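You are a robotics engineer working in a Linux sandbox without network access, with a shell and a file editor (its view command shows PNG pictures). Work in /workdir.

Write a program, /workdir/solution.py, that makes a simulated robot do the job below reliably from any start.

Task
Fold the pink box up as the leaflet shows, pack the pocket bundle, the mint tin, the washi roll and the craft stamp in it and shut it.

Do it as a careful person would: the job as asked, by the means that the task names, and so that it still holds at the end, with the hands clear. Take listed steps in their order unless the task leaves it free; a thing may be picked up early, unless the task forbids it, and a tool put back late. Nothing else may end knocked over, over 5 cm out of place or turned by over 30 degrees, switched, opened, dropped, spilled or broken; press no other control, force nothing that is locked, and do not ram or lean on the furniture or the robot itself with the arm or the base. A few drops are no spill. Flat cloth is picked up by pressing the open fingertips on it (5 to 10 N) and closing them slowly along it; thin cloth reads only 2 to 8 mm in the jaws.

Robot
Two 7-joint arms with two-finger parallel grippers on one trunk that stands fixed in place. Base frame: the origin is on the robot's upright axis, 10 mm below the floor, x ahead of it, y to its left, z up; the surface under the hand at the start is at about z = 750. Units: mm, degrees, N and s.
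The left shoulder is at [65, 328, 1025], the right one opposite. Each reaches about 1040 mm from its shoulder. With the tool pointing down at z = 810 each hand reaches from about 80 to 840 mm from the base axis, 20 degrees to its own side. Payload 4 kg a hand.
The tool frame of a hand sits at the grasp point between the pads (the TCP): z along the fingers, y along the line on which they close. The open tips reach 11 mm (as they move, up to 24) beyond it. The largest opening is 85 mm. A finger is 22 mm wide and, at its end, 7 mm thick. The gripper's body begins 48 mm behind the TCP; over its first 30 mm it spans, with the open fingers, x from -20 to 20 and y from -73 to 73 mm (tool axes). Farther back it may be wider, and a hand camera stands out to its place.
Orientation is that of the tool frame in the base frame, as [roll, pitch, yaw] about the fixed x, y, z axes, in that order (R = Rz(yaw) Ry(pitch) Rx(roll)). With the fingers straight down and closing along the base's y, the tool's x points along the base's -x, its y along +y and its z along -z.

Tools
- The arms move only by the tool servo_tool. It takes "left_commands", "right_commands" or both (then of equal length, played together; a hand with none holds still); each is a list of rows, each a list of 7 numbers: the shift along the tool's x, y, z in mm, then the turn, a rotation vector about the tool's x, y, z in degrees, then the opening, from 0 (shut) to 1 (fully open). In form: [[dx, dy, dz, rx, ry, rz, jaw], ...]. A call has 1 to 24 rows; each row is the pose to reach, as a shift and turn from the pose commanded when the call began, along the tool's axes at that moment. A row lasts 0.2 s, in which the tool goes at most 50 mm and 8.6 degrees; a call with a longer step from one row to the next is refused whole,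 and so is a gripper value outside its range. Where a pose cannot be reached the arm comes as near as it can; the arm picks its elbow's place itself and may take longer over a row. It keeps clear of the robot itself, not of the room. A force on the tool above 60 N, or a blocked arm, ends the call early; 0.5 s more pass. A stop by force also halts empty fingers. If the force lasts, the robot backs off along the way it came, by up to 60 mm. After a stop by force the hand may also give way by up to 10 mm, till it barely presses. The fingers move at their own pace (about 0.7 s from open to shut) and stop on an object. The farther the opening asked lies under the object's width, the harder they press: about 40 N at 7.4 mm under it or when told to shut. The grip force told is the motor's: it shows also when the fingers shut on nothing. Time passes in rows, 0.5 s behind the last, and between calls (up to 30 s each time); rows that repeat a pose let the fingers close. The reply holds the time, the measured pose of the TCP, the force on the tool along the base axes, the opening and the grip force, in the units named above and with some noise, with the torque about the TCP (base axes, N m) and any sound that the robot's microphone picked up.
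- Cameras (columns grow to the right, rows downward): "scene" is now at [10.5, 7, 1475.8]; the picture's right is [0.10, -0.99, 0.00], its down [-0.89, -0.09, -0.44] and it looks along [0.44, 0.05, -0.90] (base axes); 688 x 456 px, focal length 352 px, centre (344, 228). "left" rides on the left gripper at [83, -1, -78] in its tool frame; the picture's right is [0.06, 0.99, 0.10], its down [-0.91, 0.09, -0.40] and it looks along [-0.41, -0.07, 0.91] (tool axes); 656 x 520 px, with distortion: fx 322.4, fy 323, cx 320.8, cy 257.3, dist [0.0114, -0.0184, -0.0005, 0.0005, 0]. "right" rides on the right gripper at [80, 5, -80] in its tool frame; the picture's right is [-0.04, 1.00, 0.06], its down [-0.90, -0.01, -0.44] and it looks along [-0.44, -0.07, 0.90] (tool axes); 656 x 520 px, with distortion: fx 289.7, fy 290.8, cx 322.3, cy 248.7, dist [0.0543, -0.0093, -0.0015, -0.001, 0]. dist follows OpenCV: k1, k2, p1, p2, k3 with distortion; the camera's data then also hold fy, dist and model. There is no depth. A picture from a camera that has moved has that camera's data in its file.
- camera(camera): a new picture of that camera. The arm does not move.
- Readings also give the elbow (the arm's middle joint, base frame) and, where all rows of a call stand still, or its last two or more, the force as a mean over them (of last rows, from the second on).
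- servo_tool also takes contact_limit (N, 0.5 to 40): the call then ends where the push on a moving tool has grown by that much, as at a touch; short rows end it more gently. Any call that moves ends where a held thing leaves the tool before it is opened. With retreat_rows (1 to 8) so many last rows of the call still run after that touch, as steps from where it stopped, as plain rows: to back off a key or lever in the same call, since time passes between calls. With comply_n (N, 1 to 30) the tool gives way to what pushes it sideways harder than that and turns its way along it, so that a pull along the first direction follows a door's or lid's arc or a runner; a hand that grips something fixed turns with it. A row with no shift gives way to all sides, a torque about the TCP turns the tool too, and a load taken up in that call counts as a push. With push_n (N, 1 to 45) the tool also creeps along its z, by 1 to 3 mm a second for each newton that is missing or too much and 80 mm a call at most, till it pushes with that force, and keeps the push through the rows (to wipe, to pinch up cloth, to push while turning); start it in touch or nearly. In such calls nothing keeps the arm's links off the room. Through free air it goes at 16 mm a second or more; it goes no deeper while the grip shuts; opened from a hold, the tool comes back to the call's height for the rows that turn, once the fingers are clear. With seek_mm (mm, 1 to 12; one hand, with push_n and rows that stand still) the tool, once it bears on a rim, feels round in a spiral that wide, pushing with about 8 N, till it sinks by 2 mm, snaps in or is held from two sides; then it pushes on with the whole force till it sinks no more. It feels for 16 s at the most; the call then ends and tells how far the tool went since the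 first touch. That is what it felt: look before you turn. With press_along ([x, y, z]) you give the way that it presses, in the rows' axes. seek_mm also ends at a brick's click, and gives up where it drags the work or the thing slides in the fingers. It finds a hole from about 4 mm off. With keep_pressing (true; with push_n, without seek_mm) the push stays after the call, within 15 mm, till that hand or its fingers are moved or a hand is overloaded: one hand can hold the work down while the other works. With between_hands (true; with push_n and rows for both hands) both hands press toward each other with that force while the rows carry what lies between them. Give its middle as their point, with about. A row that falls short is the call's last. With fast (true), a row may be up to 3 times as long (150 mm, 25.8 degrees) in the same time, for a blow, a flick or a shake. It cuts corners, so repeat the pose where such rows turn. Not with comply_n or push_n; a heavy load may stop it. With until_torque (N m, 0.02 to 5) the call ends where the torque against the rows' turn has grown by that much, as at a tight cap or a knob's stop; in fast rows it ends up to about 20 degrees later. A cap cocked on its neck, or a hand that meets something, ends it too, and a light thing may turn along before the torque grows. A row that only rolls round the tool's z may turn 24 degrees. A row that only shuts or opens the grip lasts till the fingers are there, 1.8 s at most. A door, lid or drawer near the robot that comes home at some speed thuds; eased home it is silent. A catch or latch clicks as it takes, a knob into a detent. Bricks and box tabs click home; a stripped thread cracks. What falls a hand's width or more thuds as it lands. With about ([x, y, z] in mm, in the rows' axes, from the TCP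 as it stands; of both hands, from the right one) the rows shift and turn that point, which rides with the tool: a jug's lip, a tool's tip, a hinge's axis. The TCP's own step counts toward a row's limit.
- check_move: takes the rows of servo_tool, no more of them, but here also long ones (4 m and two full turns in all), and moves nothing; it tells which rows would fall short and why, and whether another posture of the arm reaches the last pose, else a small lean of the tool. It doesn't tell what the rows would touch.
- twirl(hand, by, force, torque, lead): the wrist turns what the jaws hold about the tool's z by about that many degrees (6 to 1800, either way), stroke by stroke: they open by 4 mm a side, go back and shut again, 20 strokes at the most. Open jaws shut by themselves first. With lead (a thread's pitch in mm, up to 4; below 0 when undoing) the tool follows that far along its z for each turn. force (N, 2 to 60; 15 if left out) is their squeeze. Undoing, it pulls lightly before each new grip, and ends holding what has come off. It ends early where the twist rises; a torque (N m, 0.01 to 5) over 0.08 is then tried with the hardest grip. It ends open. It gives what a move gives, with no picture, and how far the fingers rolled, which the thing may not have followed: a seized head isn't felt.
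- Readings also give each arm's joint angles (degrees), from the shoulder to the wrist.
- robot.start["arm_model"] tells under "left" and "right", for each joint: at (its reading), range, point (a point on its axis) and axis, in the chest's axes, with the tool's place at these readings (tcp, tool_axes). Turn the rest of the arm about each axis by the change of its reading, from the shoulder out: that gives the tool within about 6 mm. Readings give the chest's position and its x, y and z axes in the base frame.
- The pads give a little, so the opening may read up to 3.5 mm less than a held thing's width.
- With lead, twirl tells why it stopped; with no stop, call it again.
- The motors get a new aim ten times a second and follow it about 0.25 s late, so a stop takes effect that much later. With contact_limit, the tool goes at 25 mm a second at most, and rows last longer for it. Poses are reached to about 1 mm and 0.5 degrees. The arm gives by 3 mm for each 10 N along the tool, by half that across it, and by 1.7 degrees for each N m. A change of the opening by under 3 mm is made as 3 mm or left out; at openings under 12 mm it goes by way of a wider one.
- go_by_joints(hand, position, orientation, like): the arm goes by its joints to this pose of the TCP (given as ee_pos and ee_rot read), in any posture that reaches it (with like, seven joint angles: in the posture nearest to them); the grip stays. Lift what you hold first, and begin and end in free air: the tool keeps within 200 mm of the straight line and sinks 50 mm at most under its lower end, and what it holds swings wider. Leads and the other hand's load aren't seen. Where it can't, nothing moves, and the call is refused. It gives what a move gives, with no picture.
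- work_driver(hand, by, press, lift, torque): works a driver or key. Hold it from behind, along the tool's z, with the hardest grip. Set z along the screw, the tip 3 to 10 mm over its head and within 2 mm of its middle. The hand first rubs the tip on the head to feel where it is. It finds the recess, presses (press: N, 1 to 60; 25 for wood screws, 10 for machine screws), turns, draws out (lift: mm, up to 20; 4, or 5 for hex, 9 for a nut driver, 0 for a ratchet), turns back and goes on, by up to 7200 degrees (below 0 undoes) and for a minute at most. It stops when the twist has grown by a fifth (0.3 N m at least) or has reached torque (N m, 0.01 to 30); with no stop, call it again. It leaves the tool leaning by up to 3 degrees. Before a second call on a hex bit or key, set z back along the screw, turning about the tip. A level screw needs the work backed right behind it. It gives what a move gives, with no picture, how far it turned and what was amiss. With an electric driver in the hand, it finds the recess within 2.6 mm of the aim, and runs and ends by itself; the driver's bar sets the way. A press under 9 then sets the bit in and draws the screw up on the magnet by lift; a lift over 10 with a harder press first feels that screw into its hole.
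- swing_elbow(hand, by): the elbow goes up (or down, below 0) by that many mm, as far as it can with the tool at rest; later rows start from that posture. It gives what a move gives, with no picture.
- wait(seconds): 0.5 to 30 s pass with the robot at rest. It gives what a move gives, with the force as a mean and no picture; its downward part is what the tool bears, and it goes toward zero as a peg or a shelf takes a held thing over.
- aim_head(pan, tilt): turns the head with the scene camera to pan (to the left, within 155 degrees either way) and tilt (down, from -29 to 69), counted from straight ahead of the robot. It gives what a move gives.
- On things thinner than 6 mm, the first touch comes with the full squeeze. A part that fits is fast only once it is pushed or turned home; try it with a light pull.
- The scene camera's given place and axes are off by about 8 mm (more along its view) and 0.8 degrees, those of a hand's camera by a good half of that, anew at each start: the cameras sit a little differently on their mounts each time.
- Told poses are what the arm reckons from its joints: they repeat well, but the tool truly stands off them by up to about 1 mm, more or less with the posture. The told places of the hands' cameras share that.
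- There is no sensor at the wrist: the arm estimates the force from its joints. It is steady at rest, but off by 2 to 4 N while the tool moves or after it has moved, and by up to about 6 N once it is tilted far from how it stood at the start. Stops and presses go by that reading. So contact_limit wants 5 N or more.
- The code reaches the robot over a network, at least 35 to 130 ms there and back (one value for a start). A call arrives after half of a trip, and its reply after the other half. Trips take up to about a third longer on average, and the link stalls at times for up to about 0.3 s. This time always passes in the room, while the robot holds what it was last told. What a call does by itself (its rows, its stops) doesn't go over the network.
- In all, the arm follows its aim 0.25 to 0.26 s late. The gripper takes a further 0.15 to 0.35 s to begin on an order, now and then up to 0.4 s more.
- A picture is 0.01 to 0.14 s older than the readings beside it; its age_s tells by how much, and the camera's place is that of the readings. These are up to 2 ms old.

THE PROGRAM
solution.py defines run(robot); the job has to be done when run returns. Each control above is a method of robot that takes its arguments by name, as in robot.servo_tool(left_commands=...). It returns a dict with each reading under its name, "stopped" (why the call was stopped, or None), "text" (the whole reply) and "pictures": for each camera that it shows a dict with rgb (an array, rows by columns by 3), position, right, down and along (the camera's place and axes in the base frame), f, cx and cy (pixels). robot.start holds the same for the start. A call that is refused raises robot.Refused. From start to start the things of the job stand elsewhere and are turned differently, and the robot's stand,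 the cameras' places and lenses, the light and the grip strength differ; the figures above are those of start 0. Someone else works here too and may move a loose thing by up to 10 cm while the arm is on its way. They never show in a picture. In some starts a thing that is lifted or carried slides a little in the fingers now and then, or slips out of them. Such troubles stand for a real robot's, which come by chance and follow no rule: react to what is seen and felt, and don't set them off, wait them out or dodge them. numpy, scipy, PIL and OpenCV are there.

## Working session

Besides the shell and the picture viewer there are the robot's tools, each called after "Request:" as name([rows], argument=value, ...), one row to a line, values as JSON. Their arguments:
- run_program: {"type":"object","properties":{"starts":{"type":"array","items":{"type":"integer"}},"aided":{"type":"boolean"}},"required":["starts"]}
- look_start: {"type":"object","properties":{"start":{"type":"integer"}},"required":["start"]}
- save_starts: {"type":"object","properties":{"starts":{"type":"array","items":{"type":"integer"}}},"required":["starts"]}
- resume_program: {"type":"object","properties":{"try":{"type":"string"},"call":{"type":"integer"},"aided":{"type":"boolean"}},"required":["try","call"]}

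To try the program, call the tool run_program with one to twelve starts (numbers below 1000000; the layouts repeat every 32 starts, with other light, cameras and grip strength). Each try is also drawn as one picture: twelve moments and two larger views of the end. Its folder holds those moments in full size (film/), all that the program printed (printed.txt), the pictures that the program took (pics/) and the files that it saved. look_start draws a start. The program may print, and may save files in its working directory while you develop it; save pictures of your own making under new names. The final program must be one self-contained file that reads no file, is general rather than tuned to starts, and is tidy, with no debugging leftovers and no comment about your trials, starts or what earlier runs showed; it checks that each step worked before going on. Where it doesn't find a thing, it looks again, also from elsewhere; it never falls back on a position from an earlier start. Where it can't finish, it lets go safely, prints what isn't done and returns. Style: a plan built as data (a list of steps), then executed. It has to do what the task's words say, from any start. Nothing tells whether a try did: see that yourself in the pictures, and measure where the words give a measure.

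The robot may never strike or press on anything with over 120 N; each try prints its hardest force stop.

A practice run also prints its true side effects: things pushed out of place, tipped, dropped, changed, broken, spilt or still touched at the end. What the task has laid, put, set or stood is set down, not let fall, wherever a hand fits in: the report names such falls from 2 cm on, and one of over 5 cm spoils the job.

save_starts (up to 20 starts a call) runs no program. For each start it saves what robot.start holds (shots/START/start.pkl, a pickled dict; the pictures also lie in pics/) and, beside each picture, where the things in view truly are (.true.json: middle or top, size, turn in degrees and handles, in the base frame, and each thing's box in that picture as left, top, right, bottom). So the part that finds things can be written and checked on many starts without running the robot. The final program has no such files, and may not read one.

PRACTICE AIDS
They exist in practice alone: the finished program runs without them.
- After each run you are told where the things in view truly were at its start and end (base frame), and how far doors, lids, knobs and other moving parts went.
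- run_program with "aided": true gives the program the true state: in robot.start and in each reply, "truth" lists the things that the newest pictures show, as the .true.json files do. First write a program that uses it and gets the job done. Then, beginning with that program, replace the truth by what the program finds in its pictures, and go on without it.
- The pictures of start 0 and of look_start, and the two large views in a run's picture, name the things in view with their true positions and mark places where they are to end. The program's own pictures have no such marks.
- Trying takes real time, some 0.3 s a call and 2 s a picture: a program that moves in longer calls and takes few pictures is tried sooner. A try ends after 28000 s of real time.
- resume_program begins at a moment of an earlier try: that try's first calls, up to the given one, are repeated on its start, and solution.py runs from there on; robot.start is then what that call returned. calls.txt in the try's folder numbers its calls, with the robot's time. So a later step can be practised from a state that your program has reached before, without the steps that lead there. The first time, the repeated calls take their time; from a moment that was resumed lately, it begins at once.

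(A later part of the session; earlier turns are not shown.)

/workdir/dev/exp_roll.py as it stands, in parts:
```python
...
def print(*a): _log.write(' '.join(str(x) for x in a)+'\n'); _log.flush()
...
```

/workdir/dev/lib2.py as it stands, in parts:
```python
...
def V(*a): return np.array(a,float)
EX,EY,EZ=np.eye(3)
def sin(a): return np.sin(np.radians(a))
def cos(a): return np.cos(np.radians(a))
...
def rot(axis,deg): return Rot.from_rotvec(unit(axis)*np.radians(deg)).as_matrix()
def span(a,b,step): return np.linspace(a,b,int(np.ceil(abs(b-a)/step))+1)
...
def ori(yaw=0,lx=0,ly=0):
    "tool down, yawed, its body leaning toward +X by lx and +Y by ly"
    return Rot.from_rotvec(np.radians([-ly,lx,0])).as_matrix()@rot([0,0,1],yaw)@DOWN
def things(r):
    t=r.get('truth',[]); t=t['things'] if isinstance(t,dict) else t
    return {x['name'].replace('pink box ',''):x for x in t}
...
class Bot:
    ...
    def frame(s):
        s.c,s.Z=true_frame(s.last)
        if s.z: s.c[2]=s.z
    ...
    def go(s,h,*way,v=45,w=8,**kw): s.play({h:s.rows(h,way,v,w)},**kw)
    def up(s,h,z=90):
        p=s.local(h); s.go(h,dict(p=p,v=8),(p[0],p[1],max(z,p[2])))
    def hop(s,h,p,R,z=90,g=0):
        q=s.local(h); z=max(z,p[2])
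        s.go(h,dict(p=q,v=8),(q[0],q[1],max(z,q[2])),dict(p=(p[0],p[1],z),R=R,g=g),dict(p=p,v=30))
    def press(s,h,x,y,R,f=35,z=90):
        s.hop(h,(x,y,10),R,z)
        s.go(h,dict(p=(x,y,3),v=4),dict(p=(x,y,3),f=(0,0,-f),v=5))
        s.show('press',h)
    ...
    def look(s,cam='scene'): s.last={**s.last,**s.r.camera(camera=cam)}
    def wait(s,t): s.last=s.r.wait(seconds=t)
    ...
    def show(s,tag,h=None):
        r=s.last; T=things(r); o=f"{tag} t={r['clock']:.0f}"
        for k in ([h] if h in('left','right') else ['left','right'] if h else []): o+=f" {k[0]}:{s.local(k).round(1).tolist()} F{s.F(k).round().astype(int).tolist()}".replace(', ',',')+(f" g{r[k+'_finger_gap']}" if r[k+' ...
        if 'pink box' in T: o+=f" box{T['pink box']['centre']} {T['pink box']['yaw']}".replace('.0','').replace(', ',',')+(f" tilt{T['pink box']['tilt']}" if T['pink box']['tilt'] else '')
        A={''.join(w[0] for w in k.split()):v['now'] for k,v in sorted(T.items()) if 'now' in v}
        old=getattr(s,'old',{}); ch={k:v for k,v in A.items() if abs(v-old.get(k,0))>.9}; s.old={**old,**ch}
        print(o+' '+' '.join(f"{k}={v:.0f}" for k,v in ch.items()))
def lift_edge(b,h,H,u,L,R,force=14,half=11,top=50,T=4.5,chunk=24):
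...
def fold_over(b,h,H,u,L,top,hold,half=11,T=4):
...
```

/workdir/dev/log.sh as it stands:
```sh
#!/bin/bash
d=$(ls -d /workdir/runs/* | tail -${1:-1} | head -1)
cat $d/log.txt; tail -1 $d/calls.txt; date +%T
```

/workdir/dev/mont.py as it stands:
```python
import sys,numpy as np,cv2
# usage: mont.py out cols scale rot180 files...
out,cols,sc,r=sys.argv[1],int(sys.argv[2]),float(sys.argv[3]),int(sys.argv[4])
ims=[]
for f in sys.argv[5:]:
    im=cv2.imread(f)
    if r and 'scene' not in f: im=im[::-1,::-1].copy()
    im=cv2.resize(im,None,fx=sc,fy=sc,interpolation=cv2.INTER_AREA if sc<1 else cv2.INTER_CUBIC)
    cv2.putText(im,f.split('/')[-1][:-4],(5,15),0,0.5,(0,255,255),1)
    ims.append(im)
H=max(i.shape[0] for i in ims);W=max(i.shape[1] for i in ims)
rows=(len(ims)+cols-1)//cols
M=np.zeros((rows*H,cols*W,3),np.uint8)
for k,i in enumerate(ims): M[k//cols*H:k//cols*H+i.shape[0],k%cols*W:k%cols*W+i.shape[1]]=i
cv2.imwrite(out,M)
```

View /workdir/start0/pics/000_scene.png

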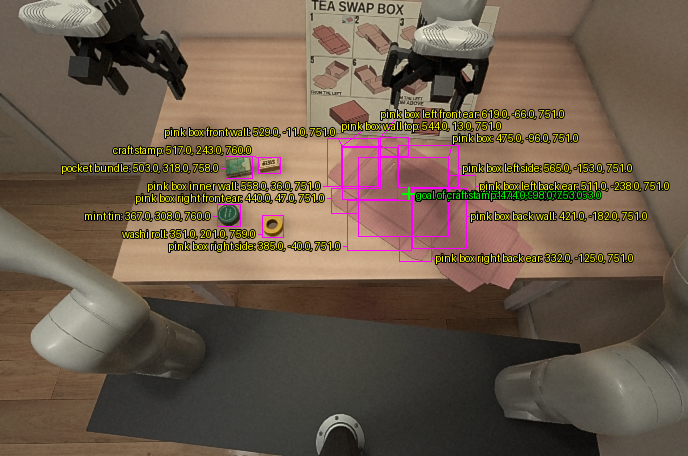

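View /workdir/v/m0.png

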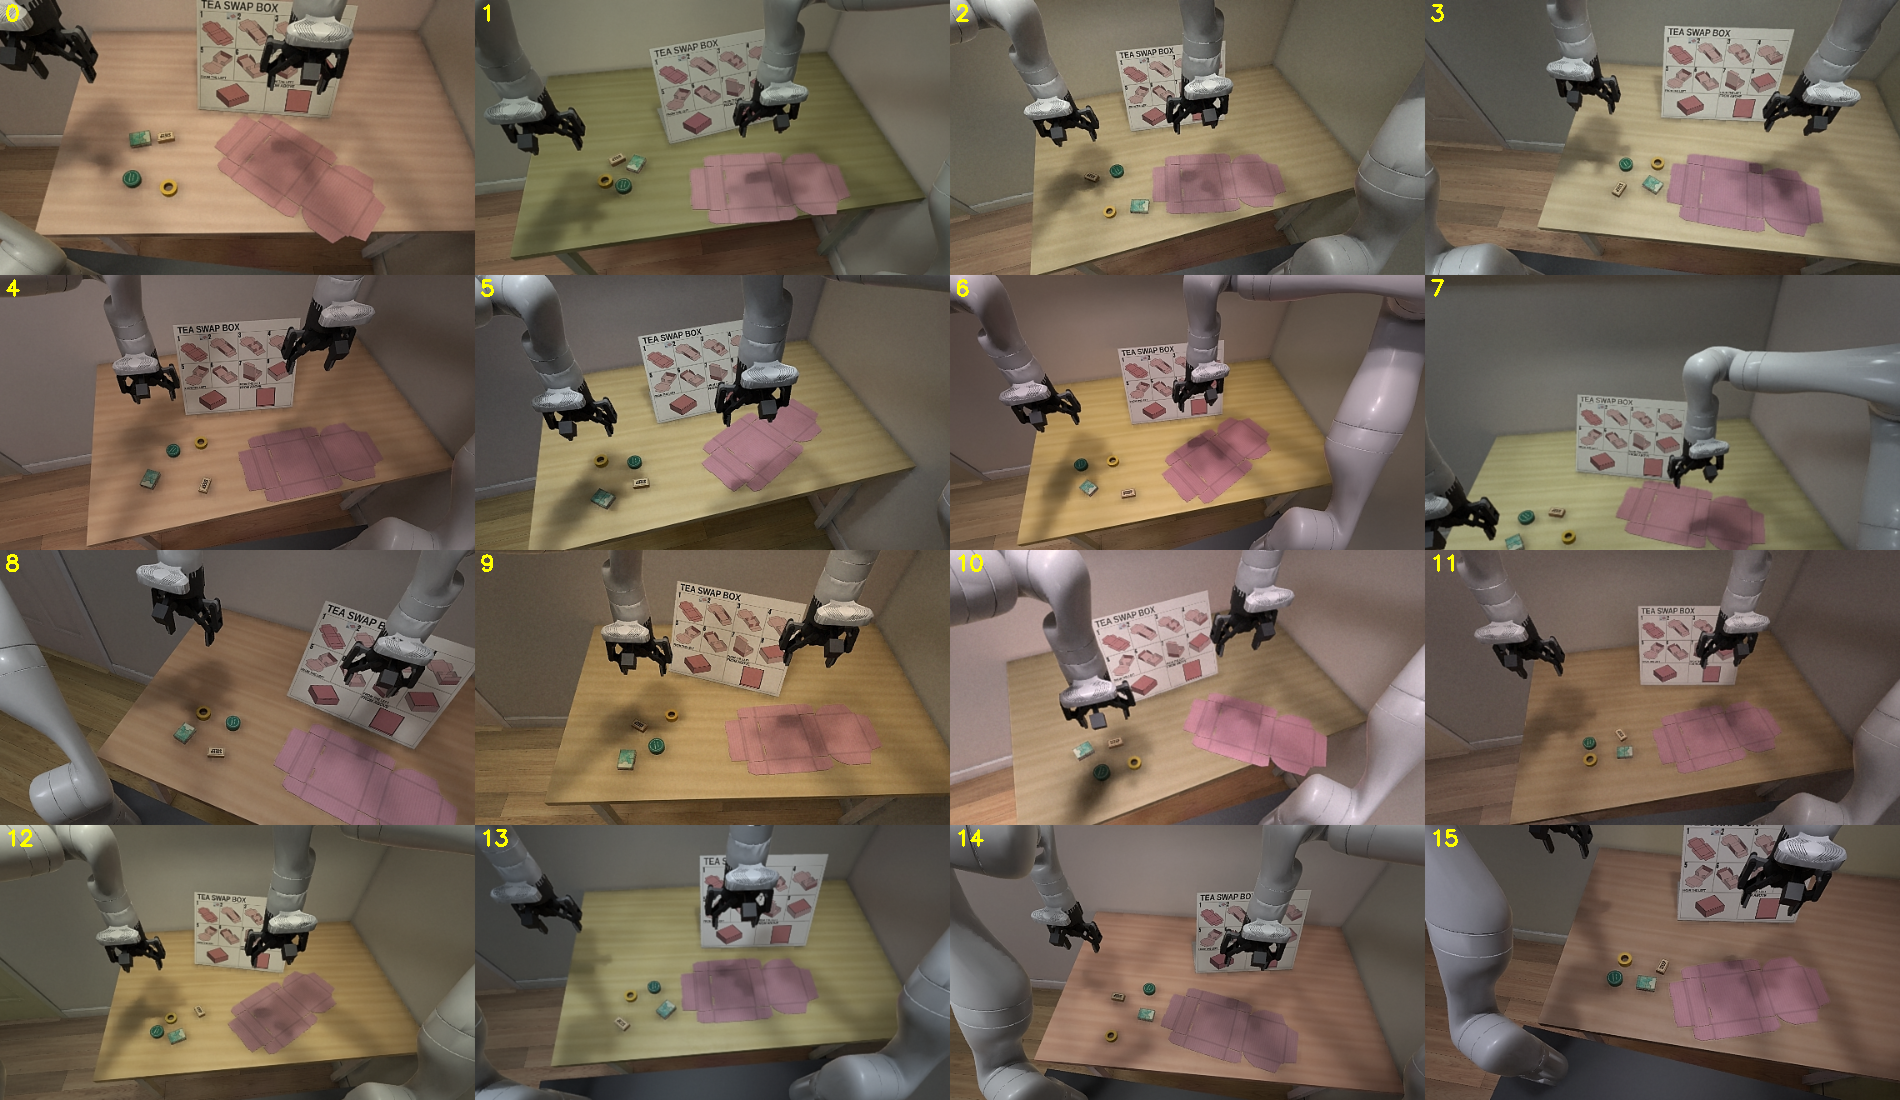

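```bash
cd /workdir; ls v; ls runs/032_start3 runs/032_start3/pics runs/033_start3/pics; cat runs/033_start3/log.txt | head -30; python3 -c "
import json
t=json.load(open('shots/3/pics/000_scene.true.json'))
print(t.keys())
for x in t['things']: print(x)
" | cut -c1-420
```

```text
a.png
m0.png
m1.png
runs/032_start3:
calls.txt
film
film.png
log.txt
pics
printed.txt
solution.py

runs/032_start3/pics:
151_left.json
151_left.png
152_scene.json
152_scene.png

runs/033_start3/pics:
153_scene.json
153_scene.png
160_right.json
160_right.png
208_right.json
208_right.png
209_scene.json
209_scene.png
top t=362 l:[-1.3,73.3,52.2] F[1,0,14] box[443,-171,737] 177 fw=90 iw=98 lbe=87 lfe=90 ls=89 rbe=86 rfe=90 rs=90 wt=81
top t=364 l:[-1.4,73.3,51.6] F[1,-1,29] box[443,-171,737] 177 iw=90 wt=89
top t=369 box[442,-171,737] 177 fw=89
['pink box', 'pocket bundle', 'inside', 'mint tin', 'washi roll', 'craft stamp', 'wall top', 'inner wall', 'front wall', 'right front ear', 'right side', 'left side', 'lid flap', 'right back ear', 'left back ear', 'lid']
   NOTE stopped in row 12 (left hand): the arm was blocked (hand on something outside);  
press t=378 l:[29.3,-179.4,4.7] F[1,1,2] box[443,-171,737] 177 
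edge t=383 r:[-119.5,-212.5,0.4] F[-2,-2,1] box[448,-171,737] 178 
edge t=384 r:[-109.8,-212.6,0.2] F[-2,-1,2] box[453,-170,737] 180 
edge t=385 r:[-100.0,-212.7,0.2] F[-3,-2,0] box[458,-168,737] -179 
edge t=386 r:[-90.2,-212.8,0.8] F[-3,-2,3] box[462,-167,737] -178 
stroke1 t=390 r:[-73.3,-211.8,31.2] F[-1,0,2] box[462,-167,737] -178 rlw=1
rest t=393 box[462,-167,737] -178 
stroke2 t=397 r:[-61.8,-212.3,12.7] F[1,-1,3] box[462,-167,737] -177 rlw=0
held t=402 r:[-62.0,-212.3,13.0] F[1,-1,3] box[462,-167,737] -177 
rest t=404 box[461,-167,737] -177 
   NOTE stopped in row 12 (left hand): the arm was blocked (hand on something outside);  
press t=411 l:[-29.1,-181.6,6.3] F[1,2,1] box[461,-167,737] -177 
edge t=418 r:[123.6,-213.0,-0.1] F[8,0,8] box[458,-168,737] -178 
edge t=419 r:[118.2,-213.2,-0.0] F[8,0,7] box[455,-168,737] -178 
edge t=420 r:[112.9,-213.5,-0.0] F[7,0,8] box[452,-167,737] -179 
edge t=421 r:[107.7,-213.4,-0.1] F[7,-1,7] box[449,-167,737] -179 
stroke1 t=425 r:[83.1,-212.1,24.1] F[0,-1,2] box[446,-166,737] 180 llw=1
rest t=427 box[446,-166,737] 180 
stroke2 t=432 r:[59.4,-211.9,8.5] F[1,0,3] box[445,-166,737] 179 
held t=436 r:[59.3,-211.7,8.3] F[1,0,3] box[445,-166,737] 179 
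rest t=438 box[445,-166,737] 179 
   NOTE stopped in row 12 (left hand): the arm was blocked (hand on something outside);  
press t=445 l:[0.5,-175.9,4.8] F[1,2,3] box[446,-167,737] 179 
edge t=451 r:[-0.6,-314.1,-0.0] F[0,-8,6] box[447,-160,737] 179 
edge t=452 r:[-0.7,-307.8,-0.3] F[1,-8,6] box[446,-154,737] 179 
dict_keys(['time_s', 'things'])
{'name': 'pink box', 'centre': [444.0, -170.0, 737.0], 'size': [163.0, 153.0, 3.0], 'yaw': 177.0, 'tilt': 0, 'foot_top_z': [736.0, 739.0], 'box': [398, 199, 457, 260]}
{'name': 'pocket bundle', 'centre': [429.0, 64.0, 745.0], 'size': [58.0, 44.0, 18.0], 'yaw': -117.0, 'tilt': 0, 'foot_top_z': [736.0, 753.0], 'box': [330, 210, 356, 234]}
{'name': 'pink box inside', 'top': [444.0, -172.0, 739.0], 'size': [136.0, 116.0], 'yaw': 177.0}
{'name': 'mint tin', 'centre': [495.0, 166.0, 745.0], 'size': [48.0, 48.0, 19.0], 'yaw': 39.0, 'tilt': 0, 'foot_top_z': [736.0, 755.0], 'box': [303, 189, 320, 206]}
{'name': 'washi roll', 'centre': [515.0, 58.0, 745.0], 'size': [45.0, 45.0, 18.0], 'yaw': 25.0, 'tilt': 0, 'foot_top_z': [736.0, 754.0], 'box': [341, 188, 357, 205]}
{'name': 'craft stamp', 'centre': [398.0, 171.0, 746.0], 'size': [50.0, 28.0, 20.0], 'yaw': 159.0, 'tilt': 0, 'foot_top_z': [736.0, 756.0], 'box': [294, 216, 312, 237]}
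{'name': 'pink box back wall', 'centre': [439.0, -272.0, 737.0], 'moves': 'turns', 'axis': [-1.0, 0.05, 0.0], 'pivot': [440.0, -247.0, 737.0], 'now': -0.0, 'shut_open': [90.0, 0.0], 'box': [457, 207, 476, 263]}
{'name': 'pink box left back ear', 'centre': [545.0, -276.0, 737.0], 'handles': [[534.0, -297.0, 737.0]], 'moves': 'turns', 'axis': [-1.0, 0.05, 0.0], 'pivot': [547.0, -249.0, 737.0], 'now': 0.0, 'shut_open': [90.0, 0.0], 'box': [455, 194, 476, 209]}
{'name': 'pink box left side', 'centre': [550.0, -176.0, 737.0], 'moves': 'turns', 'axis': [-0.05, -1.0, 0.0], 'pivot': [525.0, -174.0, 737.0], 'now': -0.0, 'shut_open': [90.0, 0.0], 'box': [404, 186, 456, 207]}
{'name': 'pink box lid', 'centre': [434.0, -368.0, 737.0], 'moves': 'turns', 'axis': [-1.0, 0.05, 0.0], 'pivot': [438.0, -296.0, 737.0], 'now': 0.0, 'shut_open': [90.0, 0.0], 'box': [474, 211, 533, 270]}
{'name': 'pink box left lid wing', 'centre': [530.0, -375.0, 737.0], 'handles': [[543.0, -387.0, 737.0]], 'moves': 'turns', 'axis': [-0.05, -1.0, 0.0], 'pivot': [511.0, -371.0, 737.0], 'now': 0.0, 'shut_open': [90.0, 0.0], 'box': [477, 202, 524, 218]}
{'name': 'pink box right back ear', 'centre': [333.0, -266.0, 737.0], 'handles': [[336.0, -287.0, 737.0]], 'moves': 'turns', 'axis': [-1.0, 0.05, 0.0], 'pivot': [334.0, -238.0, 737.0], 'now': 0.0, 'shut_open': [90.0, 0.0], 'box': [455, 260, 478, 279]}
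{'name': 'pink box right side', 'centre': [338.0, -165.0, 737.0], 'moves': 'turns', 'axis': [0.05, 1.0, 0.0], 'pivot': [362.0, -167.0, 737.0], 'now': -0.0, 'shut_open': [90.0, 0.0], 'box': [397, 250, 455, 277]}
{'name': 'pink box right lid wing', 'centre': [338.0, -366.0, 737.0], 'handles': [[324.0, -377.0, 737.0]], 'moves': 'turns', 'axis': [0.05, 1.0, 0.0], 'pivot': [357.0, -364.0, 737.0], 'now': 0.0, 'shut_open': [90.0, 0.0], 'box': [478, 261, 530, 284]}
{'name': 'pink box front wall', 'centre': [449.0, -69.0, 737.0], 'moves': 'turns', 'axis': [1.0, -0.05, 0.0], 'pivot': [447.0, -94.0, 737.0], 'now': -0.0, 'shut_open': [90.0, 0.0], 'box': [379, 196, 403, 250]}
{'name': 'pink box left front ear', 'centre': [554.0, -73.0, 737.0], 'handles': [[546.0, -50.0, 737.0]], 'moves': 'turns', 'axis': [1.0, -0.05, 0.0], 'pivot': [554.0, -102.0, 737.0], 'now': -0.0, 'shut_open': [90.0, 0.0], 'box': [384, 185, 405, 199]}
```

```bash
cd /workdir; python3 - <<'E'
s=open('dev/lib2.py').read()
s=s.replace("""    def press(s,h,x,y,R,f=35,z=90):
        s.hop(h,(x,y,10),R,z)
        s.go(h,dict(p=(x,y,3),v=4),dict(p=(x,y,3),f=(0,0,-f),v=5))""","""    def press(s,h,x,y,R,f=35,z=90,side=(0,0)):
        s.hop(h,(x,y,10),R,z)
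        s.go(h,dict(p=(x,y,3),v=4),dict(p=(x,y,3),f=(0,0,-f*.6),v=5),dict(p=(x,y,3),f=(*side,-f),v=5))""")
open('dev/lib2.py','w').write(s)
E
cat dev/lib2.py > solution.py; cat >> solution.py <<'E'
def run(robot):
    b=Bot(robot,735.8); h='left'
    b.hop(h,(0,73,60),ori(),80)
    for f in (15,30):
        b.go(h,dict(p=(0,73,52),f=-f*EZ),v=3); b.show('top',h)
    b.wait(3); b.up(h,70); b.show('top')
    b.hop('right',(0,-330,130),ori(),130); b.look('right')
    b.hop(h,(0,73,25),ori(),70,g=30)
    b.go(h,dict(p=(0,73,25),g=13,n=3)); b.go(h,(0,73+85,25),v=10); b.go(h,dict(g=30,n=3)); b.up(h,80); b.show('shifted'); b.frame()
    b.press('left',30,-195,ori(0,0,25),f=26,side=(-7,0)); b.frame()
    lift_edge(b,'right',(-77.2,-205),(-1,0),41,ori(0),force=15,T=5,top=55)
    fold_over(b,'right',(-77.2,-205),(-1,0),41,160,4)
    b.hop('right',(-100,-340,90),ori())
    b.press('left',-30,-195,ori(0,-8,25),z=15,f=26,side=(7,0))
    b.hop('right',(135,-330,90),ori())
    lift_edge(b,'right',(77.2,-205),(1,0),41,ori(0),force=15,T=5,top=55)
    fold_over(b,'right',(77.2,-205),(1,0),41,165,4)
    b.hop('right',(100,-330,90),ori())
    b.press('left',0,-175,ori(0,0,25),z=15,f=26,side=(0,-7))
    lift_edge(b,'right',(0,-269),(0,-1),41,ori(-90),force=15,T=5.3,top=55)
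    fold_over(b,'right',(0,-269),(0,-1),41,177,8)
    b.up('left',110); b.hop('left',(0,100,150),ori()); b.hop('right',(0,-330,150),ori())
    b.look('right');b.look()
E
```

```text
(no output)
```

Request:
resume_program(try="032_start3", call=118, aided=true)

```text
start 3: the program ran to its end; ended at 481 s after 47 calls; force stops 0; side effects: none; picture: runs/034_start3/film.png
truly, at the start (base frame, mm): pink box middle [444.0, -170.0, 737.0], turned 177.0 degrees; pocket bundle middle [429.0, 64.0, 745.0], turned -117.0 degrees; pink box inside top [444.0, -172.0, 739.0], turned 177.0 degrees; mint tin middle [495.0, 166.0, 745.0], turned 39.0 degrees; washi roll middle [515.0, 58.0, 745.0], turned 25.0 degrees; craft stamp middle [398.0, 171.0, 746.0], turned 159.0 degrees; pink box back wall middle [439.0, -272.0, 737.0], turned to -0.0 degrees (shut 90.0, open 0.0); pink box left back ear middle [545.0, -276.0, 737.0], turned to 0.0 degrees (shut 90.0, open 0.0); pink box left side middle [550.0, -176.0, 737.0], turned to -0.0 degrees (shut 90.0, open 0.0); pink box lid middle [434.0, -368.0, 737.0], turned to 0.0 degrees (shut 90.0, open 0.0); pink box left lid wing middle [530.0, -375.0, 737.0], turned to 0.0 degrees (shut 90.0, open 0.0); pink box right back ear middle [333.0, -266.0, 737.0], turned to 0.0 degrees (shut 90.0, open 0.0); pink box right side middle [338.0, -165.0, 737.0], turned to -0.0 degrees (shut 90.0, open 0.0); pink box right lid wing middle [338.0, -366.0, 737.0], turned to 0.0 degrees (shut 90.0, open 0.0); pink box front wall middle [449.0, -69.0, 737.0], turned to -0.0 degrees (shut 90.0, open 0.0); pink box left front ear middle [554.0, -73.0, 737.0], turned to -0.0 degrees (shut 90.0, open 0.0)
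truly, at the end (base frame, mm): pink box middle [447.0, -87.0, 737.0], turned 177.0 degrees; pocket bundle middle [429.0, 64.0, 745.0], turned -117.0 degrees; pink box inside top [447.0, -89.0, 739.0], turned 177.0 degrees; mint tin middle [495.0, 166.0, 745.0], turned 39.0 degrees; washi roll middle [515.0, 58.0, 745.0], turned 25.0 degrees; craft stamp middle [398.0, 171.0, 746.0], turned 159.0 degrees; pink box wall top middle [451.0, -13.0, 786.0], turned to 88.9 degrees (shut 90.0, open 0.0); pink box front wall middle [451.0, -10.0, 762.0], turned to 89.4 degrees (shut 90.0, open 0.0); pink box inner wall middle [451.0, -17.0, 762.0], turned to 90.2 degrees (shut 90.0, open 0.0); pink box left front ear middle [503.0, -17.0, 762.0], turned to 89.6 degrees (shut 90.0, open 0.0); pink box right front ear middle [399.0, -11.0, 762.0], turned to 89.6 degrees (shut 90.0, open 0.0); pink box lid flap middle [432.0, -351.0, 757.0], turned to 102.8 degrees (shut 90.0, open 0.0); pink box right side middle [365.0, -82.0, 762.0], turned to 90.3 degrees (shut 90.0, open 0.0); pink box left side middle [528.0, -91.0, 762.0], turned to 89.2 degrees (shut 90.0, open 0.0); pink box left lid wing middle [510.0, -291.0, 756.0], turned to 97.5 degrees (shut 90.0, open 0.0); pink box right lid wing middle [359.0, -283.0, 756.0], turned to 92.1 degrees (shut 90.0, open 0.0)
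truly, parts that move: pink box back wall turns from 90 (shut) to 0 (open) degrees: -0 at the start, -0.1 to -0 on the way, -0 at the end; pink box left back ear turns from 90 (shut) to 0 (open) degrees: 0 at the start, 0 to 86.9 on the way, 86.4 at the end; pink box left side turns from 90 (shut) to 0 (open) degrees: -0 at the start, -0 to 89.2 on the way, 89.2 at the end; pink box lid turns from 90 (shut) to 0 (open) degrees: 0 at the start, 0 to 0 on the way, 0 at the end; pink box left lid wing turns from 90 (shut) to 0 (open) degrees: 0 at the start, 0 to 167.9 on the way, 97.5 at the end; pink box right back ear turns from 90 (shut) to 0 (open) degrees: 0 at the start, 0 to 85.9 on the way, 85.4 at the end; pink box right side turns from 90 (shut) to 0 (open) degrees: -0 at the start, -0 to 90.3 on the way, 90.3 at the end; pink box right lid wing turns from 90 (shut) to 0 (open) degrees: 0 at the start, 0 to 158.7 on the way, 92.1 at the end
```

```bash
cd /workdir; dev/log.sh
```

```text
top t=362 l:[-1.2,73.6,52.2] F[1,-1,13] box[442,-171,737] 177 fw=90 iw=98 lbe=87 lfe=90 ls=89 rbe=86 rs=90 wt=81
top t=364 l:[-1.3,73.6,51.6] F[3,-1,28] box[442,-171,737] 177 iw=90 wt=89
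top t=369 box[442,-171,737] 177 fw=89
shifted t=380 box[447,-87,737] 177 rfe=90
press t=386 l:[29.7,-195.1,3.3] F[8,1,27] box[448,-88,737] 177 
edge t=390 r:[-129.4,-205.3,0.7] F[-14,-1,4] box[448,-88,737] 177 
stroke1 t=394 r:[-102.9,-203.6,32.0] F[-1,-1,2] box[448,-88,737] 177 rlw=7
rest t=396 box[448,-88,737] 177 
stroke2 t=401 r:[-62.4,-204.6,12.9] F[-3,0,5] box[447,-88,737] 177 rlw=158
held t=405 r:[-62.4,-204.6,12.9] F[-3,0,5] box[447,-88,737] 177 
rest t=407 box[447,-88,737] 177 rlw=92
press t=414 l:[-30.4,-195.3,4.5] F[-6,1,29] box[447,-88,737] 177 
edge t=421 r:[128.1,-204.7,0.3] F[13,-1,2] box[447,-88,737] 177 
stroke1 t=425 r:[101.4,-205.1,27.4] F[5,-1,5] box[447,-88,737] 177 llw=72
rest t=427 box[447,-88,737] 177 llw=34
stroke2 t=431 r:[59.9,-204.4,9.0] F[5,1,6] box[447,-88,737] 177 llw=167
held t=436 r:[59.3,-204.4,8.6] F[4,1,5] box[447,-88,737] 177 
rest t=438 box[447,-88,737] 177 llw=98
press t=444 l:[-0.7,-174.5,3.3] F[2,7,27] box[447,-87,737] 177 
edge t=450 r:[-1.1,-320.1,-0.0] F[1,-15,4] box[447,-87,737] 177 
stroke1 t=454 r:[-0.8,-300.9,35.2] F[0,-12,13] box[447,-87,737] 177 lf=59
rest t=456 box[447,-87,737] 177 lf=26
stroke2 t=461 r:[-0.4,-250.9,6.5] F[1,-2,11] box[447,-87,737] 177 lf=172
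held t=469 r:[-0.4,-250.9,6.4] F[1,-2,10] box[447,-87,737] 177 
rest t=472 box[447,-87,737] 177 lf=103
165 480.9 s camera
02:50:36
```

```bash
cd /workdir; ls runs/034_start3/pics runs/034_start3/film; python3 dev/mont.py v/a.png 2 1.3 0 runs/034_start3/pics/*right.png runs/034_start3/pics/*scene.png
```

```text
runs/034_start3/film:
00_358s.png
01_358s.png
02_358s.png
03_377s.png
04_401s.png
05_425s.png
06_425s.png
07_448s.png
08_474s.png
09_481s.png
10_481s.png
11_481s.png

runs/034_start3/pics:
154_scene.json
154_scene.png
161_right.json
161_right.png
205_right.json
205_right.png
206_scene.json
206_scene.png
```

View /workdir/v/a.png

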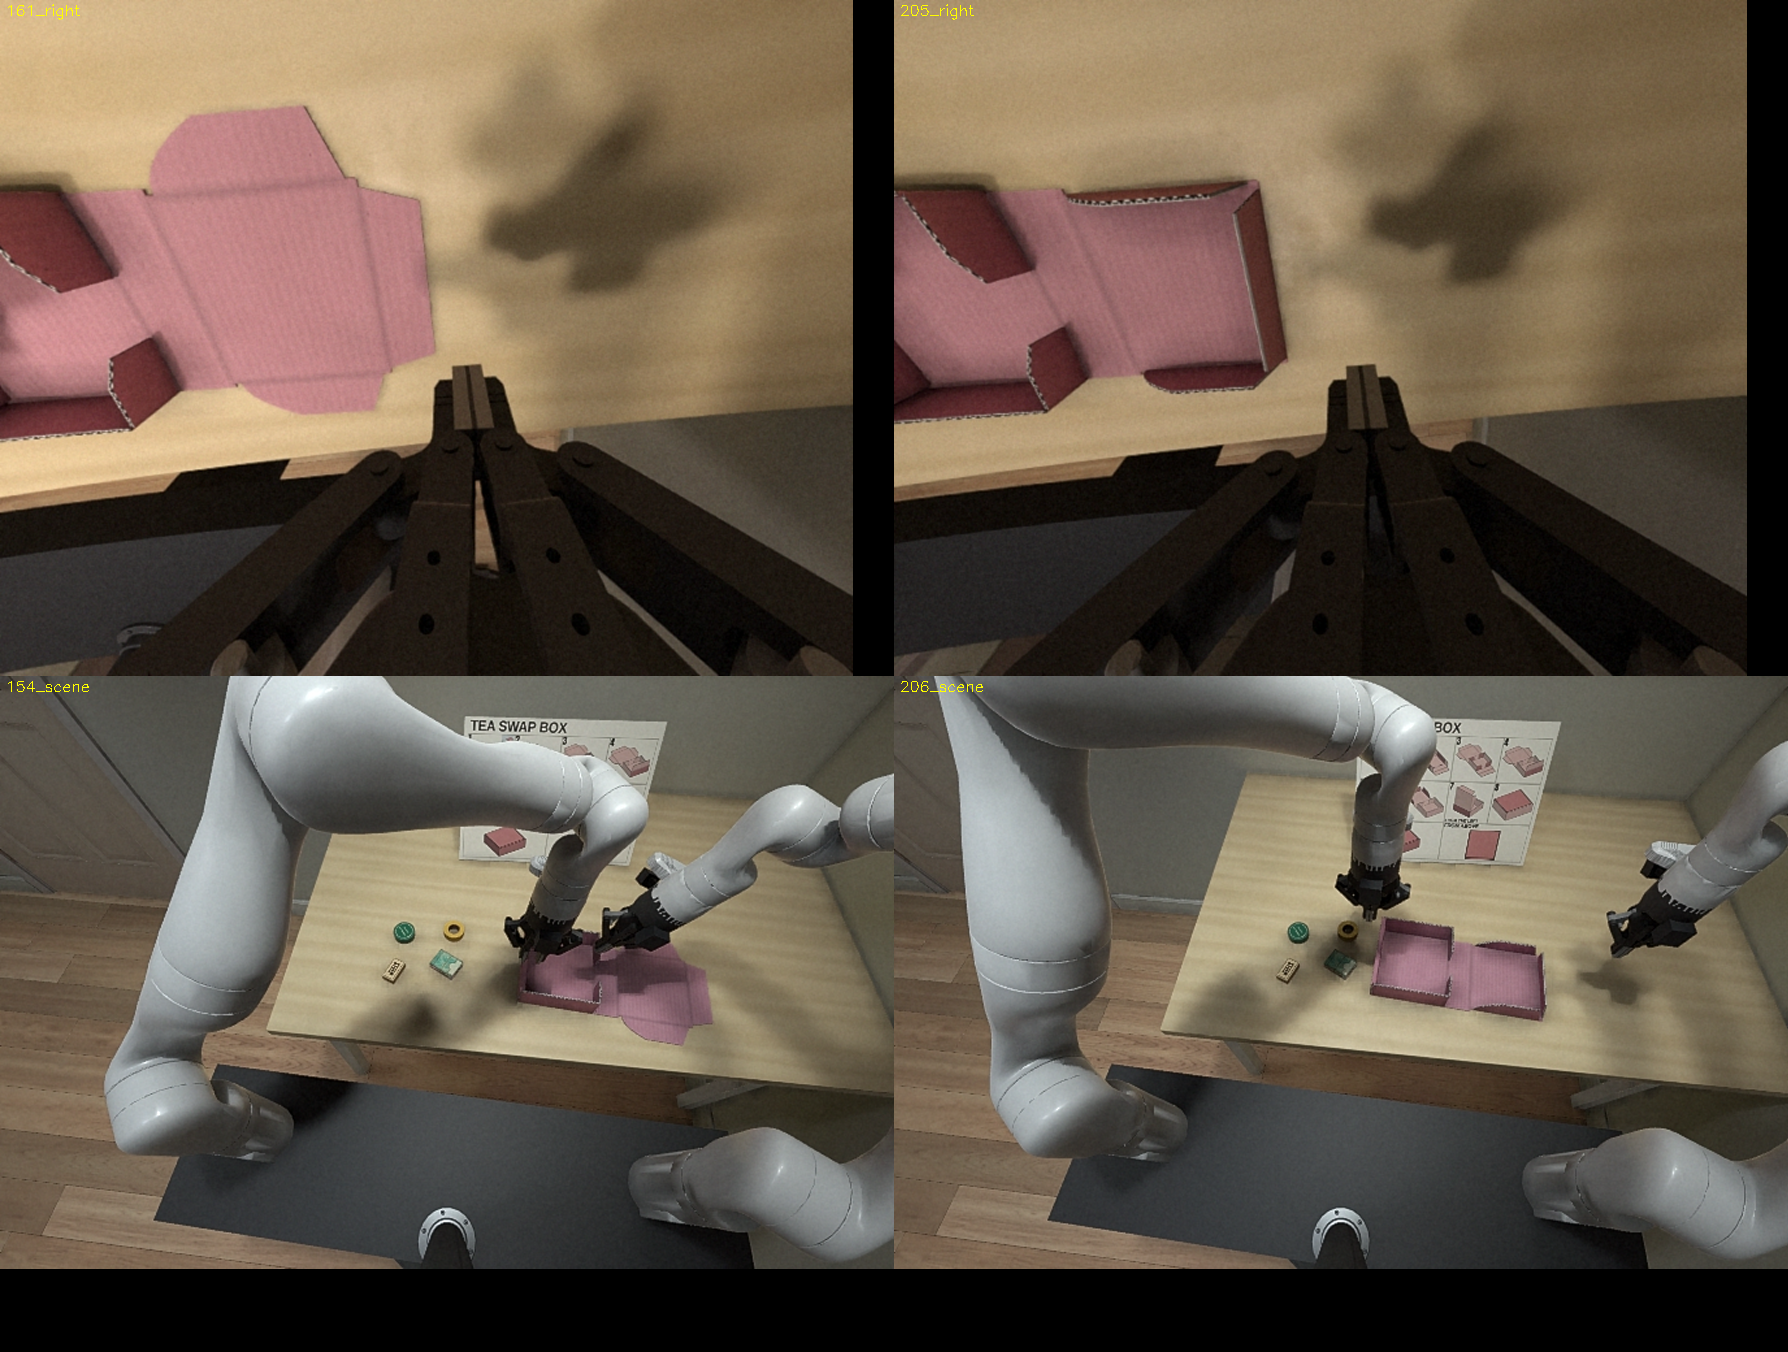

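```bash
cd /workdir; cp solution.py dev/exp_wings.py; cat dev/lib2.py > solution.py; cat >> solution.py <<'E'
def run(robot):
    b=Bot(robot,735.8); h='right'
    b.hop(h,(0,-230,130),ori(),130); b.look('right'); print(list(things(b.last)))
    b.press('left',0,20,ori(0,0,22),f=20); b.frame()
    H=V(0,-76.6,1.5)
    def P(y,z,a,lean):
        R=rot(EX,-a); return dict(p=H+R@(V(0,y,z)-H),R=ori(0,0,lean))
    b.hop(h,(0,-264,22),ori(0,0,10),70,g=30)
    b.go(h,dict(P(-264,22,0,10),g=0,n=6)); b.show('pinched',h)
    b.go(h,*[P(-264,22,a,10+a) for a in span(0,20,4)]); b.show('20',h)
    b.go(h,*[P(-264,22,a,10+a) for a in span(20,40,4)]); b.show('40',h)
    b.go(h,dict(P(-264,22,40,50),g=30,n=6)); b.show('open',h)
    b.go(h,P(-264,60,40,50),dict(p=(0,-310,170),R=ori(0,0,-20),g=0)); b.show('rest',h)
    b.look()
E
```

```text
(no output)
```

Request:
resume_program(try="034_start3", call=165, aided=true)

```text
start 3: the program ran to its end; ended at 499 s after 11 calls; force stops 0; side effects: the hand isn't clear of swap box; picture: runs/035_start3/film.png
truly, at the start (base frame, mm): pink box middle [444.0, -170.0, 737.0], turned 177.0 degrees; pocket bundle middle [429.0, 64.0, 745.0], turned -117.0 degrees; pink box inside top [444.0, -172.0, 739.0], turned 177.0 degrees; mint tin middle [495.0, 166.0, 745.0], turned 39.0 degrees; washi roll middle [515.0, 58.0, 745.0], turned 25.0 degrees; craft stamp middle [398.0, 171.0, 746.0], turned 159.0 degrees; pink box back wall middle [439.0, -272.0, 737.0], turned to -0.0 degrees (shut 90.0, open 0.0); pink box left back ear middle [545.0, -276.0, 737.0], turned to 0.0 degrees (shut 90.0, open 0.0); pink box left side middle [550.0, -176.0, 737.0], turned to -0.0 degrees (shut 90.0, open 0.0); pink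 box lid middle [434.0, -368.0, 737.0], turned to 0.0 degrees (shut 90.0, open 0.0); pink box left lid wing middle [530.0, -375.0, 737.0], turned to 0.0 degrees (shut 90.0, open 0.0); pink box right back ear middle [333.0, -266.0, 737.0], turned to 0.0 degrees (shut 90.0, open 0.0); pink box right side middle [338.0, -165.0, 737.0], turned to -0.0 degrees (shut 90.0, open 0.0); pink box right lid wing middle [338.0, -366.0, 737.0], turned to 0.0 degrees (shut 90.0, open 0.0); pink box front wall middle [449.0, -69.0, 737.0], turned to -0.0 degrees (shut 90.0, open 0.0); pink box left front ear middle [554.0, -73.0, 737.0], turned to -0.0 degrees (shut 90.0, open 0.0)
truly, at the end (base frame, mm): pink box middle [452.0, -72.0, 737.0], turned 178.0 degrees; pocket bundle middle [429.0, 64.0, 745.0], turned -117.0 degrees; pink box inside top [451.0, -73.0, 739.0], turned 178.0 degrees; mint tin middle [495.0, 166.0, 745.0], turned 39.0 degrees; washi roll middle [515.0, 58.0, 745.0], turned 25.0 degrees; craft stamp middle [398.0, 171.0, 746.0], turned 159.0 degrees; pink box inner wall middle [454.0, -2.0, 762.0], turned to 84.1 degrees (shut 90.0, open 0.0); pink box wall top middle [454.0, 2.0, 786.0], turned to 95.0 degrees (shut 90.0, open 0.0); pink box front wall middle [455.0, 5.0, 762.0], turned to 89.4 degrees (shut 90.0, open 0.0); pink box left front ear middle [507.0, 0.0, 762.0], turned to 89.6 degrees (shut 90.0, open 0.0); pink box left side middle [533.0, -75.0, 762.0], turned to 89.9 degrees (shut 90.0, open 0.0); pink box right side middle [370.0, -68.0, 762.0], turned to 90.3 degrees (shut 90.0, open 0.0); pink box left back ear middle [503.0, -149.0, 762.0], turned to 86.4 degrees (shut 90.0, open 0.0); pink box right back ear middle [395.0, -145.0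, 762.0], turned to 85.3 degrees (shut 90.0, open 0.0); pink box back wall middle [447.0, -173.0, 739.0], turned to 2.9 degrees (shut 90.0, open 0.0); pink box lid flap middle [441.0, -335.0, 761.0], turned to 102.8 degrees (shut 90.0, open 0.0)
truly, parts that move: pink box back wall turns from 90 (shut) to 0 (open) degrees: -0 at the start, -0.1 to 2.9 on the way, 2.9 at the end; pink box left back ear turns from 90 (shut) to 0 (open) degrees: 0 at the start, 0 to 86.9 on the way, 86.4 at the end; pink box left side turns from 90 (shut) to 0 (open) degrees: -0 at the start, -0 to 89.9 on the way, 89.9 at the end; pink box lid turns from 90 (shut) to 0 (open) degrees: 0 at the start, 0 to 12.7 on the way, 12.7 at the end; pink box left lid wing turns from 90 (shut) to 0 (open) degrees: 0 at the start, 0 to 167.9 on the way, 97.4 at the end; pink box right back ear turns from 90 (shut) to 0 (open) degrees: 0 at the start, 0 to 85.9 on the way, 85.3 at the end; pink box right side turns from 90 (shut) to 0 (open) degrees: -0 at the start, -0 to 90.3 on the way, 90.3 at the end; pink box right lid wing turns from 90 (shut) to 0 (open) degrees: 0 at the start, 0 to 158.7 on the way, 92.1 at the end
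```

```bash
cd /workdir; dev/log.sh
```

```text
['pink box', 'pocket bundle', 'inside', 'mint tin', 'washi roll', 'craft stamp', 'wall top', 'lid flap', 'front wall', 'inner wall', 'lid', 'left lid wing', 'right lid wing', 'left front ear', 'right front ear', 'right side']
press t=487 l:[1.8,19.3,13.8] F[-1,-1,41] box[447,-87,737] 177 fw=90 iw=84 lbe=86 lfe=90 ls=90 rbe=85 rfe=90 rs=90 wt=95
pinched t=491 r:[-0.8,-264.9,21.2] F[0,-3,1] g2.7 box[447,-87,737] 177 llw=97 lf=101
20 t=493 r:[-0.5,-246.4,84.7] F[0,-2,0] g2.7 box[447,-87,737] 177 l=11 lf=97
   NOTE the right wrist leant on something, up to 25 N 
40 t=495 r:[-0.5,-213.1,141.7] F[-1,-4,4] g3.1 box[447,-86,744] 177 tilt5 l=13 lf=100
   NOTE the left wrist leant on something, up to 37 N | hardest press of base, trunk or arm so far: 36 N 
open t=498 r:[0.5,-209.5,139.5] F[-2,0,1] g29.9 box[448,-82,746] 177 tilt6 lf=103
   NOTE the right wrist leant on something, up to 48 N | hardest press of base, trunk or arm so far: 36 N | stopped in row 2 (right hand): the arm was blocked (hand on the other arm); the commanded pose is no 
rest t=499 r:[-3.2,-210.8,147.2] F[0,-1,1] g8.8 box[452,-72,737] 178 bw=3
176 498.7 s camera
02:54:32
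```

```bash
cd /workdir; cat >> dev/lib2.py <<'E'
def lidstate(b):
    T=things(b.last); o=''
    for k in ('lid','lid flap'):
        if k in T:
            p=b.Z.T@(V(*T[k]['pivot'])-b.c); o+=f" {k}@({p[1]:.0f},{p[2]:.0f})"
            if k=='lid': o+=f" alpha {np.degrees(np.arctan2(p[2]-1.5,-76.6-p[1])):.0f}"
    return o
E
cat dev/lib2.py > solution.py; cat >> solution.py <<'E'
def run(robot):
    b=Bot(robot,735.8); h='right'
    b.hop(h,(0,-230,130),ori(),130); b.look('right')
    b.press('left',0,25,ori(90),f=22); b.frame()
    H=V(0,-76.6,0);u=-EY
    P=lambda a,z: H+u*(a+11)+EZ*z
    b.hop(h,P(202,4),ori(-90),70)
    b.go(h,P(200,-.5),dict(p=P(194,0),f=-6*u-1*EZ),v=4); b.show('edge',h)
    def Q(a,r,f=4):
        d=u*cos(a)+EZ*sin(a); n=EZ*cos(a)-u*sin(a)
        return dict(p=P(0,0)+r*d-EZ*min(10,a/4),f=-f*d+1.2*n)
    for A in (span(0,20,2.5),span(20,40,4),span(40,60,5),span(60,80,5),span(80,100,5)):
        b.go(h,*[Q(a,np.interp(a,[0,30,60,100],[194,193,191,186]),np.interp(a,[0,30,70],[6,5,0])) for a in A]); b.show(f'{A[-1]}'+lidstate(b),h)
    b.look()
    b.go(h,(0,-150,170),(0,-270,140),v=20); b.look('right');b.show('rest'+lidstate(b))
    b.look()
E
```

```text
(no output)
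```

Request:
resume_program(try="034_start3", call=165, aided=true)

```text
start 3: the program ran to its end; ended at 507 s after 15 calls; force stops 0; side effects: swap box is still touched; picture: runs/036_start3/film.png
truly, at the start (base frame, mm): pink box middle [444.0, -170.0, 737.0], turned 177.0 degrees; pocket bundle middle [429.0, 64.0, 745.0], turned -117.0 degrees; pink box inside top [444.0, -172.0, 739.0], turned 177.0 degrees; mint tin middle [495.0, 166.0, 745.0], turned 39.0 degrees; washi roll middle [515.0, 58.0, 745.0], turned 25.0 degrees; craft stamp middle [398.0, 171.0, 746.0], turned 159.0 degrees; pink box back wall middle [439.0, -272.0, 737.0], turned to -0.0 degrees (shut 90.0, open 0.0); pink box left back ear middle [545.0, -276.0, 737.0], turned to 0.0 degrees (shut 90.0, open 0.0); pink box left side middle [550.0, -176.0, 737.0], turned to -0.0 degrees (shut 90.0, open 0.0); pink box lid middle [434.0, -368.0, 737.0], turned to 0.0 degrees (shut 90.0, open 0.0); pink box left lid wing middle [530.0, -375.0, 737.0], turned to 0.0 degrees (shut 90.0, open 0.0); pink box right back ear middle [333.0, -266.0, 737.0], turned to 0.0 degrees (shut 90.0, open 0.0); pink box right side middle [338.0, -165.0, 737.0], turned to -0.0 degrees (shut 90.0, open 0.0); pink box right lid wing middle [338.0, -366.0, 737.0], turned to 0.0 degrees (shut 90.0, open 0.0); pink box front wall middle [449.0, -69.0, 737.0], turned to -0.0 degrees (shut 90.0, open 0.0); pink box left front ear middle [554.0, -73.0, 737.0], turned to -0.0 degrees (shut 90.0, open 0.0)
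truly, at the end (base frame, mm): pink box middle [447.0, -87.0, 737.0], turned 177.0 degrees; pocket bundle middle [429.0, 64.0, 745.0], turned -117.0 degrees; pink box inside top [447.0, -89.0, 739.0], turned 177.0 degrees; mint tin middle [495.0, 166.0, 745.0], turned 39.0 degrees; washi roll middle [515.0, 58.0, 745.0], turned 25.0 degrees; craft stamp middle [398.0, 171.0, 746.0], turned 159.0 degrees; pink box inner wall middle [451.0, -17.0, 762.0], turned to 90.3 degrees (shut 90.0, open 0.0); pink box front wall middle [451.0, -10.0, 762.0], turned to 89.4 degrees (shut 90.0, open 0.0); pink box wall top middle [451.0, -13.0, 786.0], turned to 88.9 degrees (shut 90.0, open 0.0); pink box left front ear middle [503.0, -16.0, 762.0], turned to 89.6 degrees (shut 90.0, open 0.0); pink box right side middle [365.0, -82.0, 762.0], turned to 90.3 degrees (shut 90.0, open 0.0); pink box left side middle [528.0, -91.0, 762.0], turned to 89.2 degrees (shut 90.0, open 0.0); pink box right back ear middle [389.0, -159.0, 762.0], turned to 85.4 degrees (shut 90.0, open 0.0); pink box left back ear middle [497.0, -165.0, 762.0], turned to 86.4 degrees (shut 90.0, open 0.0); pink box lid flap middle [432.0, -345.0, 782.0], turned to 102.4 degrees (shut 90.0, open 0.0); pink box back wall middle [441.0, -188.0, 737.0], turned to 0.0 degrees (shut 90.0, open 0.0)
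truly, parts that move: pink box back wall turns from 90 (shut) to 0 (open) degrees: -0 at the start, -0 to -0 on the way, 0 at the end; pink box left back ear turns from 90 (shut) to 0 (open) degrees: 0 at the start, 0 to 86.4 on the way, 86.4 at the end; pink box left side turns from 90 (shut) to 0 (open) degrees: -0 at the start, -0 to 89.2 on the way, 89.2 at the end; pink box lid turns from 90 (shut) to 0 (open) degrees: 0 at the start, 0 to 38 on the way, 38 at the end; pink box left lid wing turns from 90 (shut) to 0 (open) degrees: 0 at the start, 0 to 97.5 on the way, 97.4 at the end; pink box right back ear turns from 90 (shut) to 0 (open) degrees: 0 at the start, 0 to 85.4 on the way, 85.4 at the end; pink box right side turns from 90 (shut) to 0 (open) degrees: -0 at the start, -0 to 90.3 on the way, 90.3 at the end; pink box right lid wing turns from 90 (shut) to 0 (open) degrees: 0 at the start, 0 to 92.1 on the way, 92.1 at the end
```

```bash
cd /workdir; dev/log.sh
```

```text
press t=490 l:[-0.1,24.7,2.6] F[0,0,20] box[447,-87,737] 177 fw=89 iw=90 lbe=86 lfe=90 ls=89 rbe=85 rfe=90 rs=90 wt=89
edge t=495 r:[-0.5,-280.8,-0.3] F[0,-6,4] box[447,-87,737] 177 llw=97 lf=103
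20.0 lid@(-126,9) alpha 9 lid flap@(-258,62) t=498 r:[-0.5,-269.3,60.9] F[2,-7,2] box[447,-87,737] 177 l=12
40.0 lid@(-126,9) alpha 9 lid flap@(-223,114) t=499 r:[-0.6,-233.9,113.3] F[0,-4,2] box[447,-87,737] 177 l=38
60.0 t=501 r:[-0.2,-182.3,155.2] F[1,-1,2] box[447,-87,737] 177 
80.0 t=502 r:[-0.4,-119.0,175.7] F[2,-1,2] box[447,-87,737] 177 
   NOTE right hand out of reach, approached as far as the arm can: row 4 (row 4: the arm would meet the other arm; short by 11.0 mm and 0.0 degrees) [[29.5, 21.0, 9.1, 102.3, -3.8, 56.9, -112.2]]
100.0 t=504 r:[0.3,-81.7,176.4] F[1,-1,2] box[447,-87,737] 177 
rest lid flap@(-267,28) t=507 box[447,-87,737] 177 
180 507.2 s camera
02:55:53
```

```bash
cd /workdir; cat dev/lib2.py > solution.py; cat >> solution.py <<'E'
def run(robot):
    b=Bot(robot,735.8); h='right'
    robot.aim_head(pan=-50,tilt=50)
    b.hop(h,(0,-330,130),ori(-90),130); b.look(); print(list(things(b.last)))
    b.press('left',0,25,ori(90),f=22); b.frame()
    H=V(0,-76.6,0);u=-EY
    P=lambda a,z: H+u*(a+11)+EZ*z
    b.hop(h,P(202,4),ori(-90),70)
    b.go(h,P(200,-.5),dict(p=P(194,0),f=-5*u-1*EZ),v=4); b.show('edge',h)
    def Q(a,r,f,lean):
        d=u*cos(a)+EZ*sin(a); n=EZ*cos(a)-u*sin(a); R=ori(-90,0,-lean)
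        return dict(p=H+r*d+11*R[:,0]-1.5*n*sin(a),f=-f*d+200/r*n,R=R)
    for A in (span(0,15,2.5),span(15,30,3),span(30,45,3),span(45,55,2),span(55,65,2),span(65,80,3),span(80,92,3)):
        b.go(h,*[Q(a,np.interp(a,[0,25,45,65,80],[194,192,160,70,45]),np.interp(a,[0,25,45],[5,4,0]),np.interp(a,[0,25,50,65,90],[0,10,45,45,25])) for a in A]); b.look(); b.show(f'{A[-1]}'+lidstate(b),h)
    b.wait(10)
    b.go(h,Q(60,60,0,45),dict(p=(0,-220,60)),dict(p=(0,-280,100),R=ori(-90)),v=20); b.look();b.show('rest'+lidstate(b))
E
```

```text
(no output)
```

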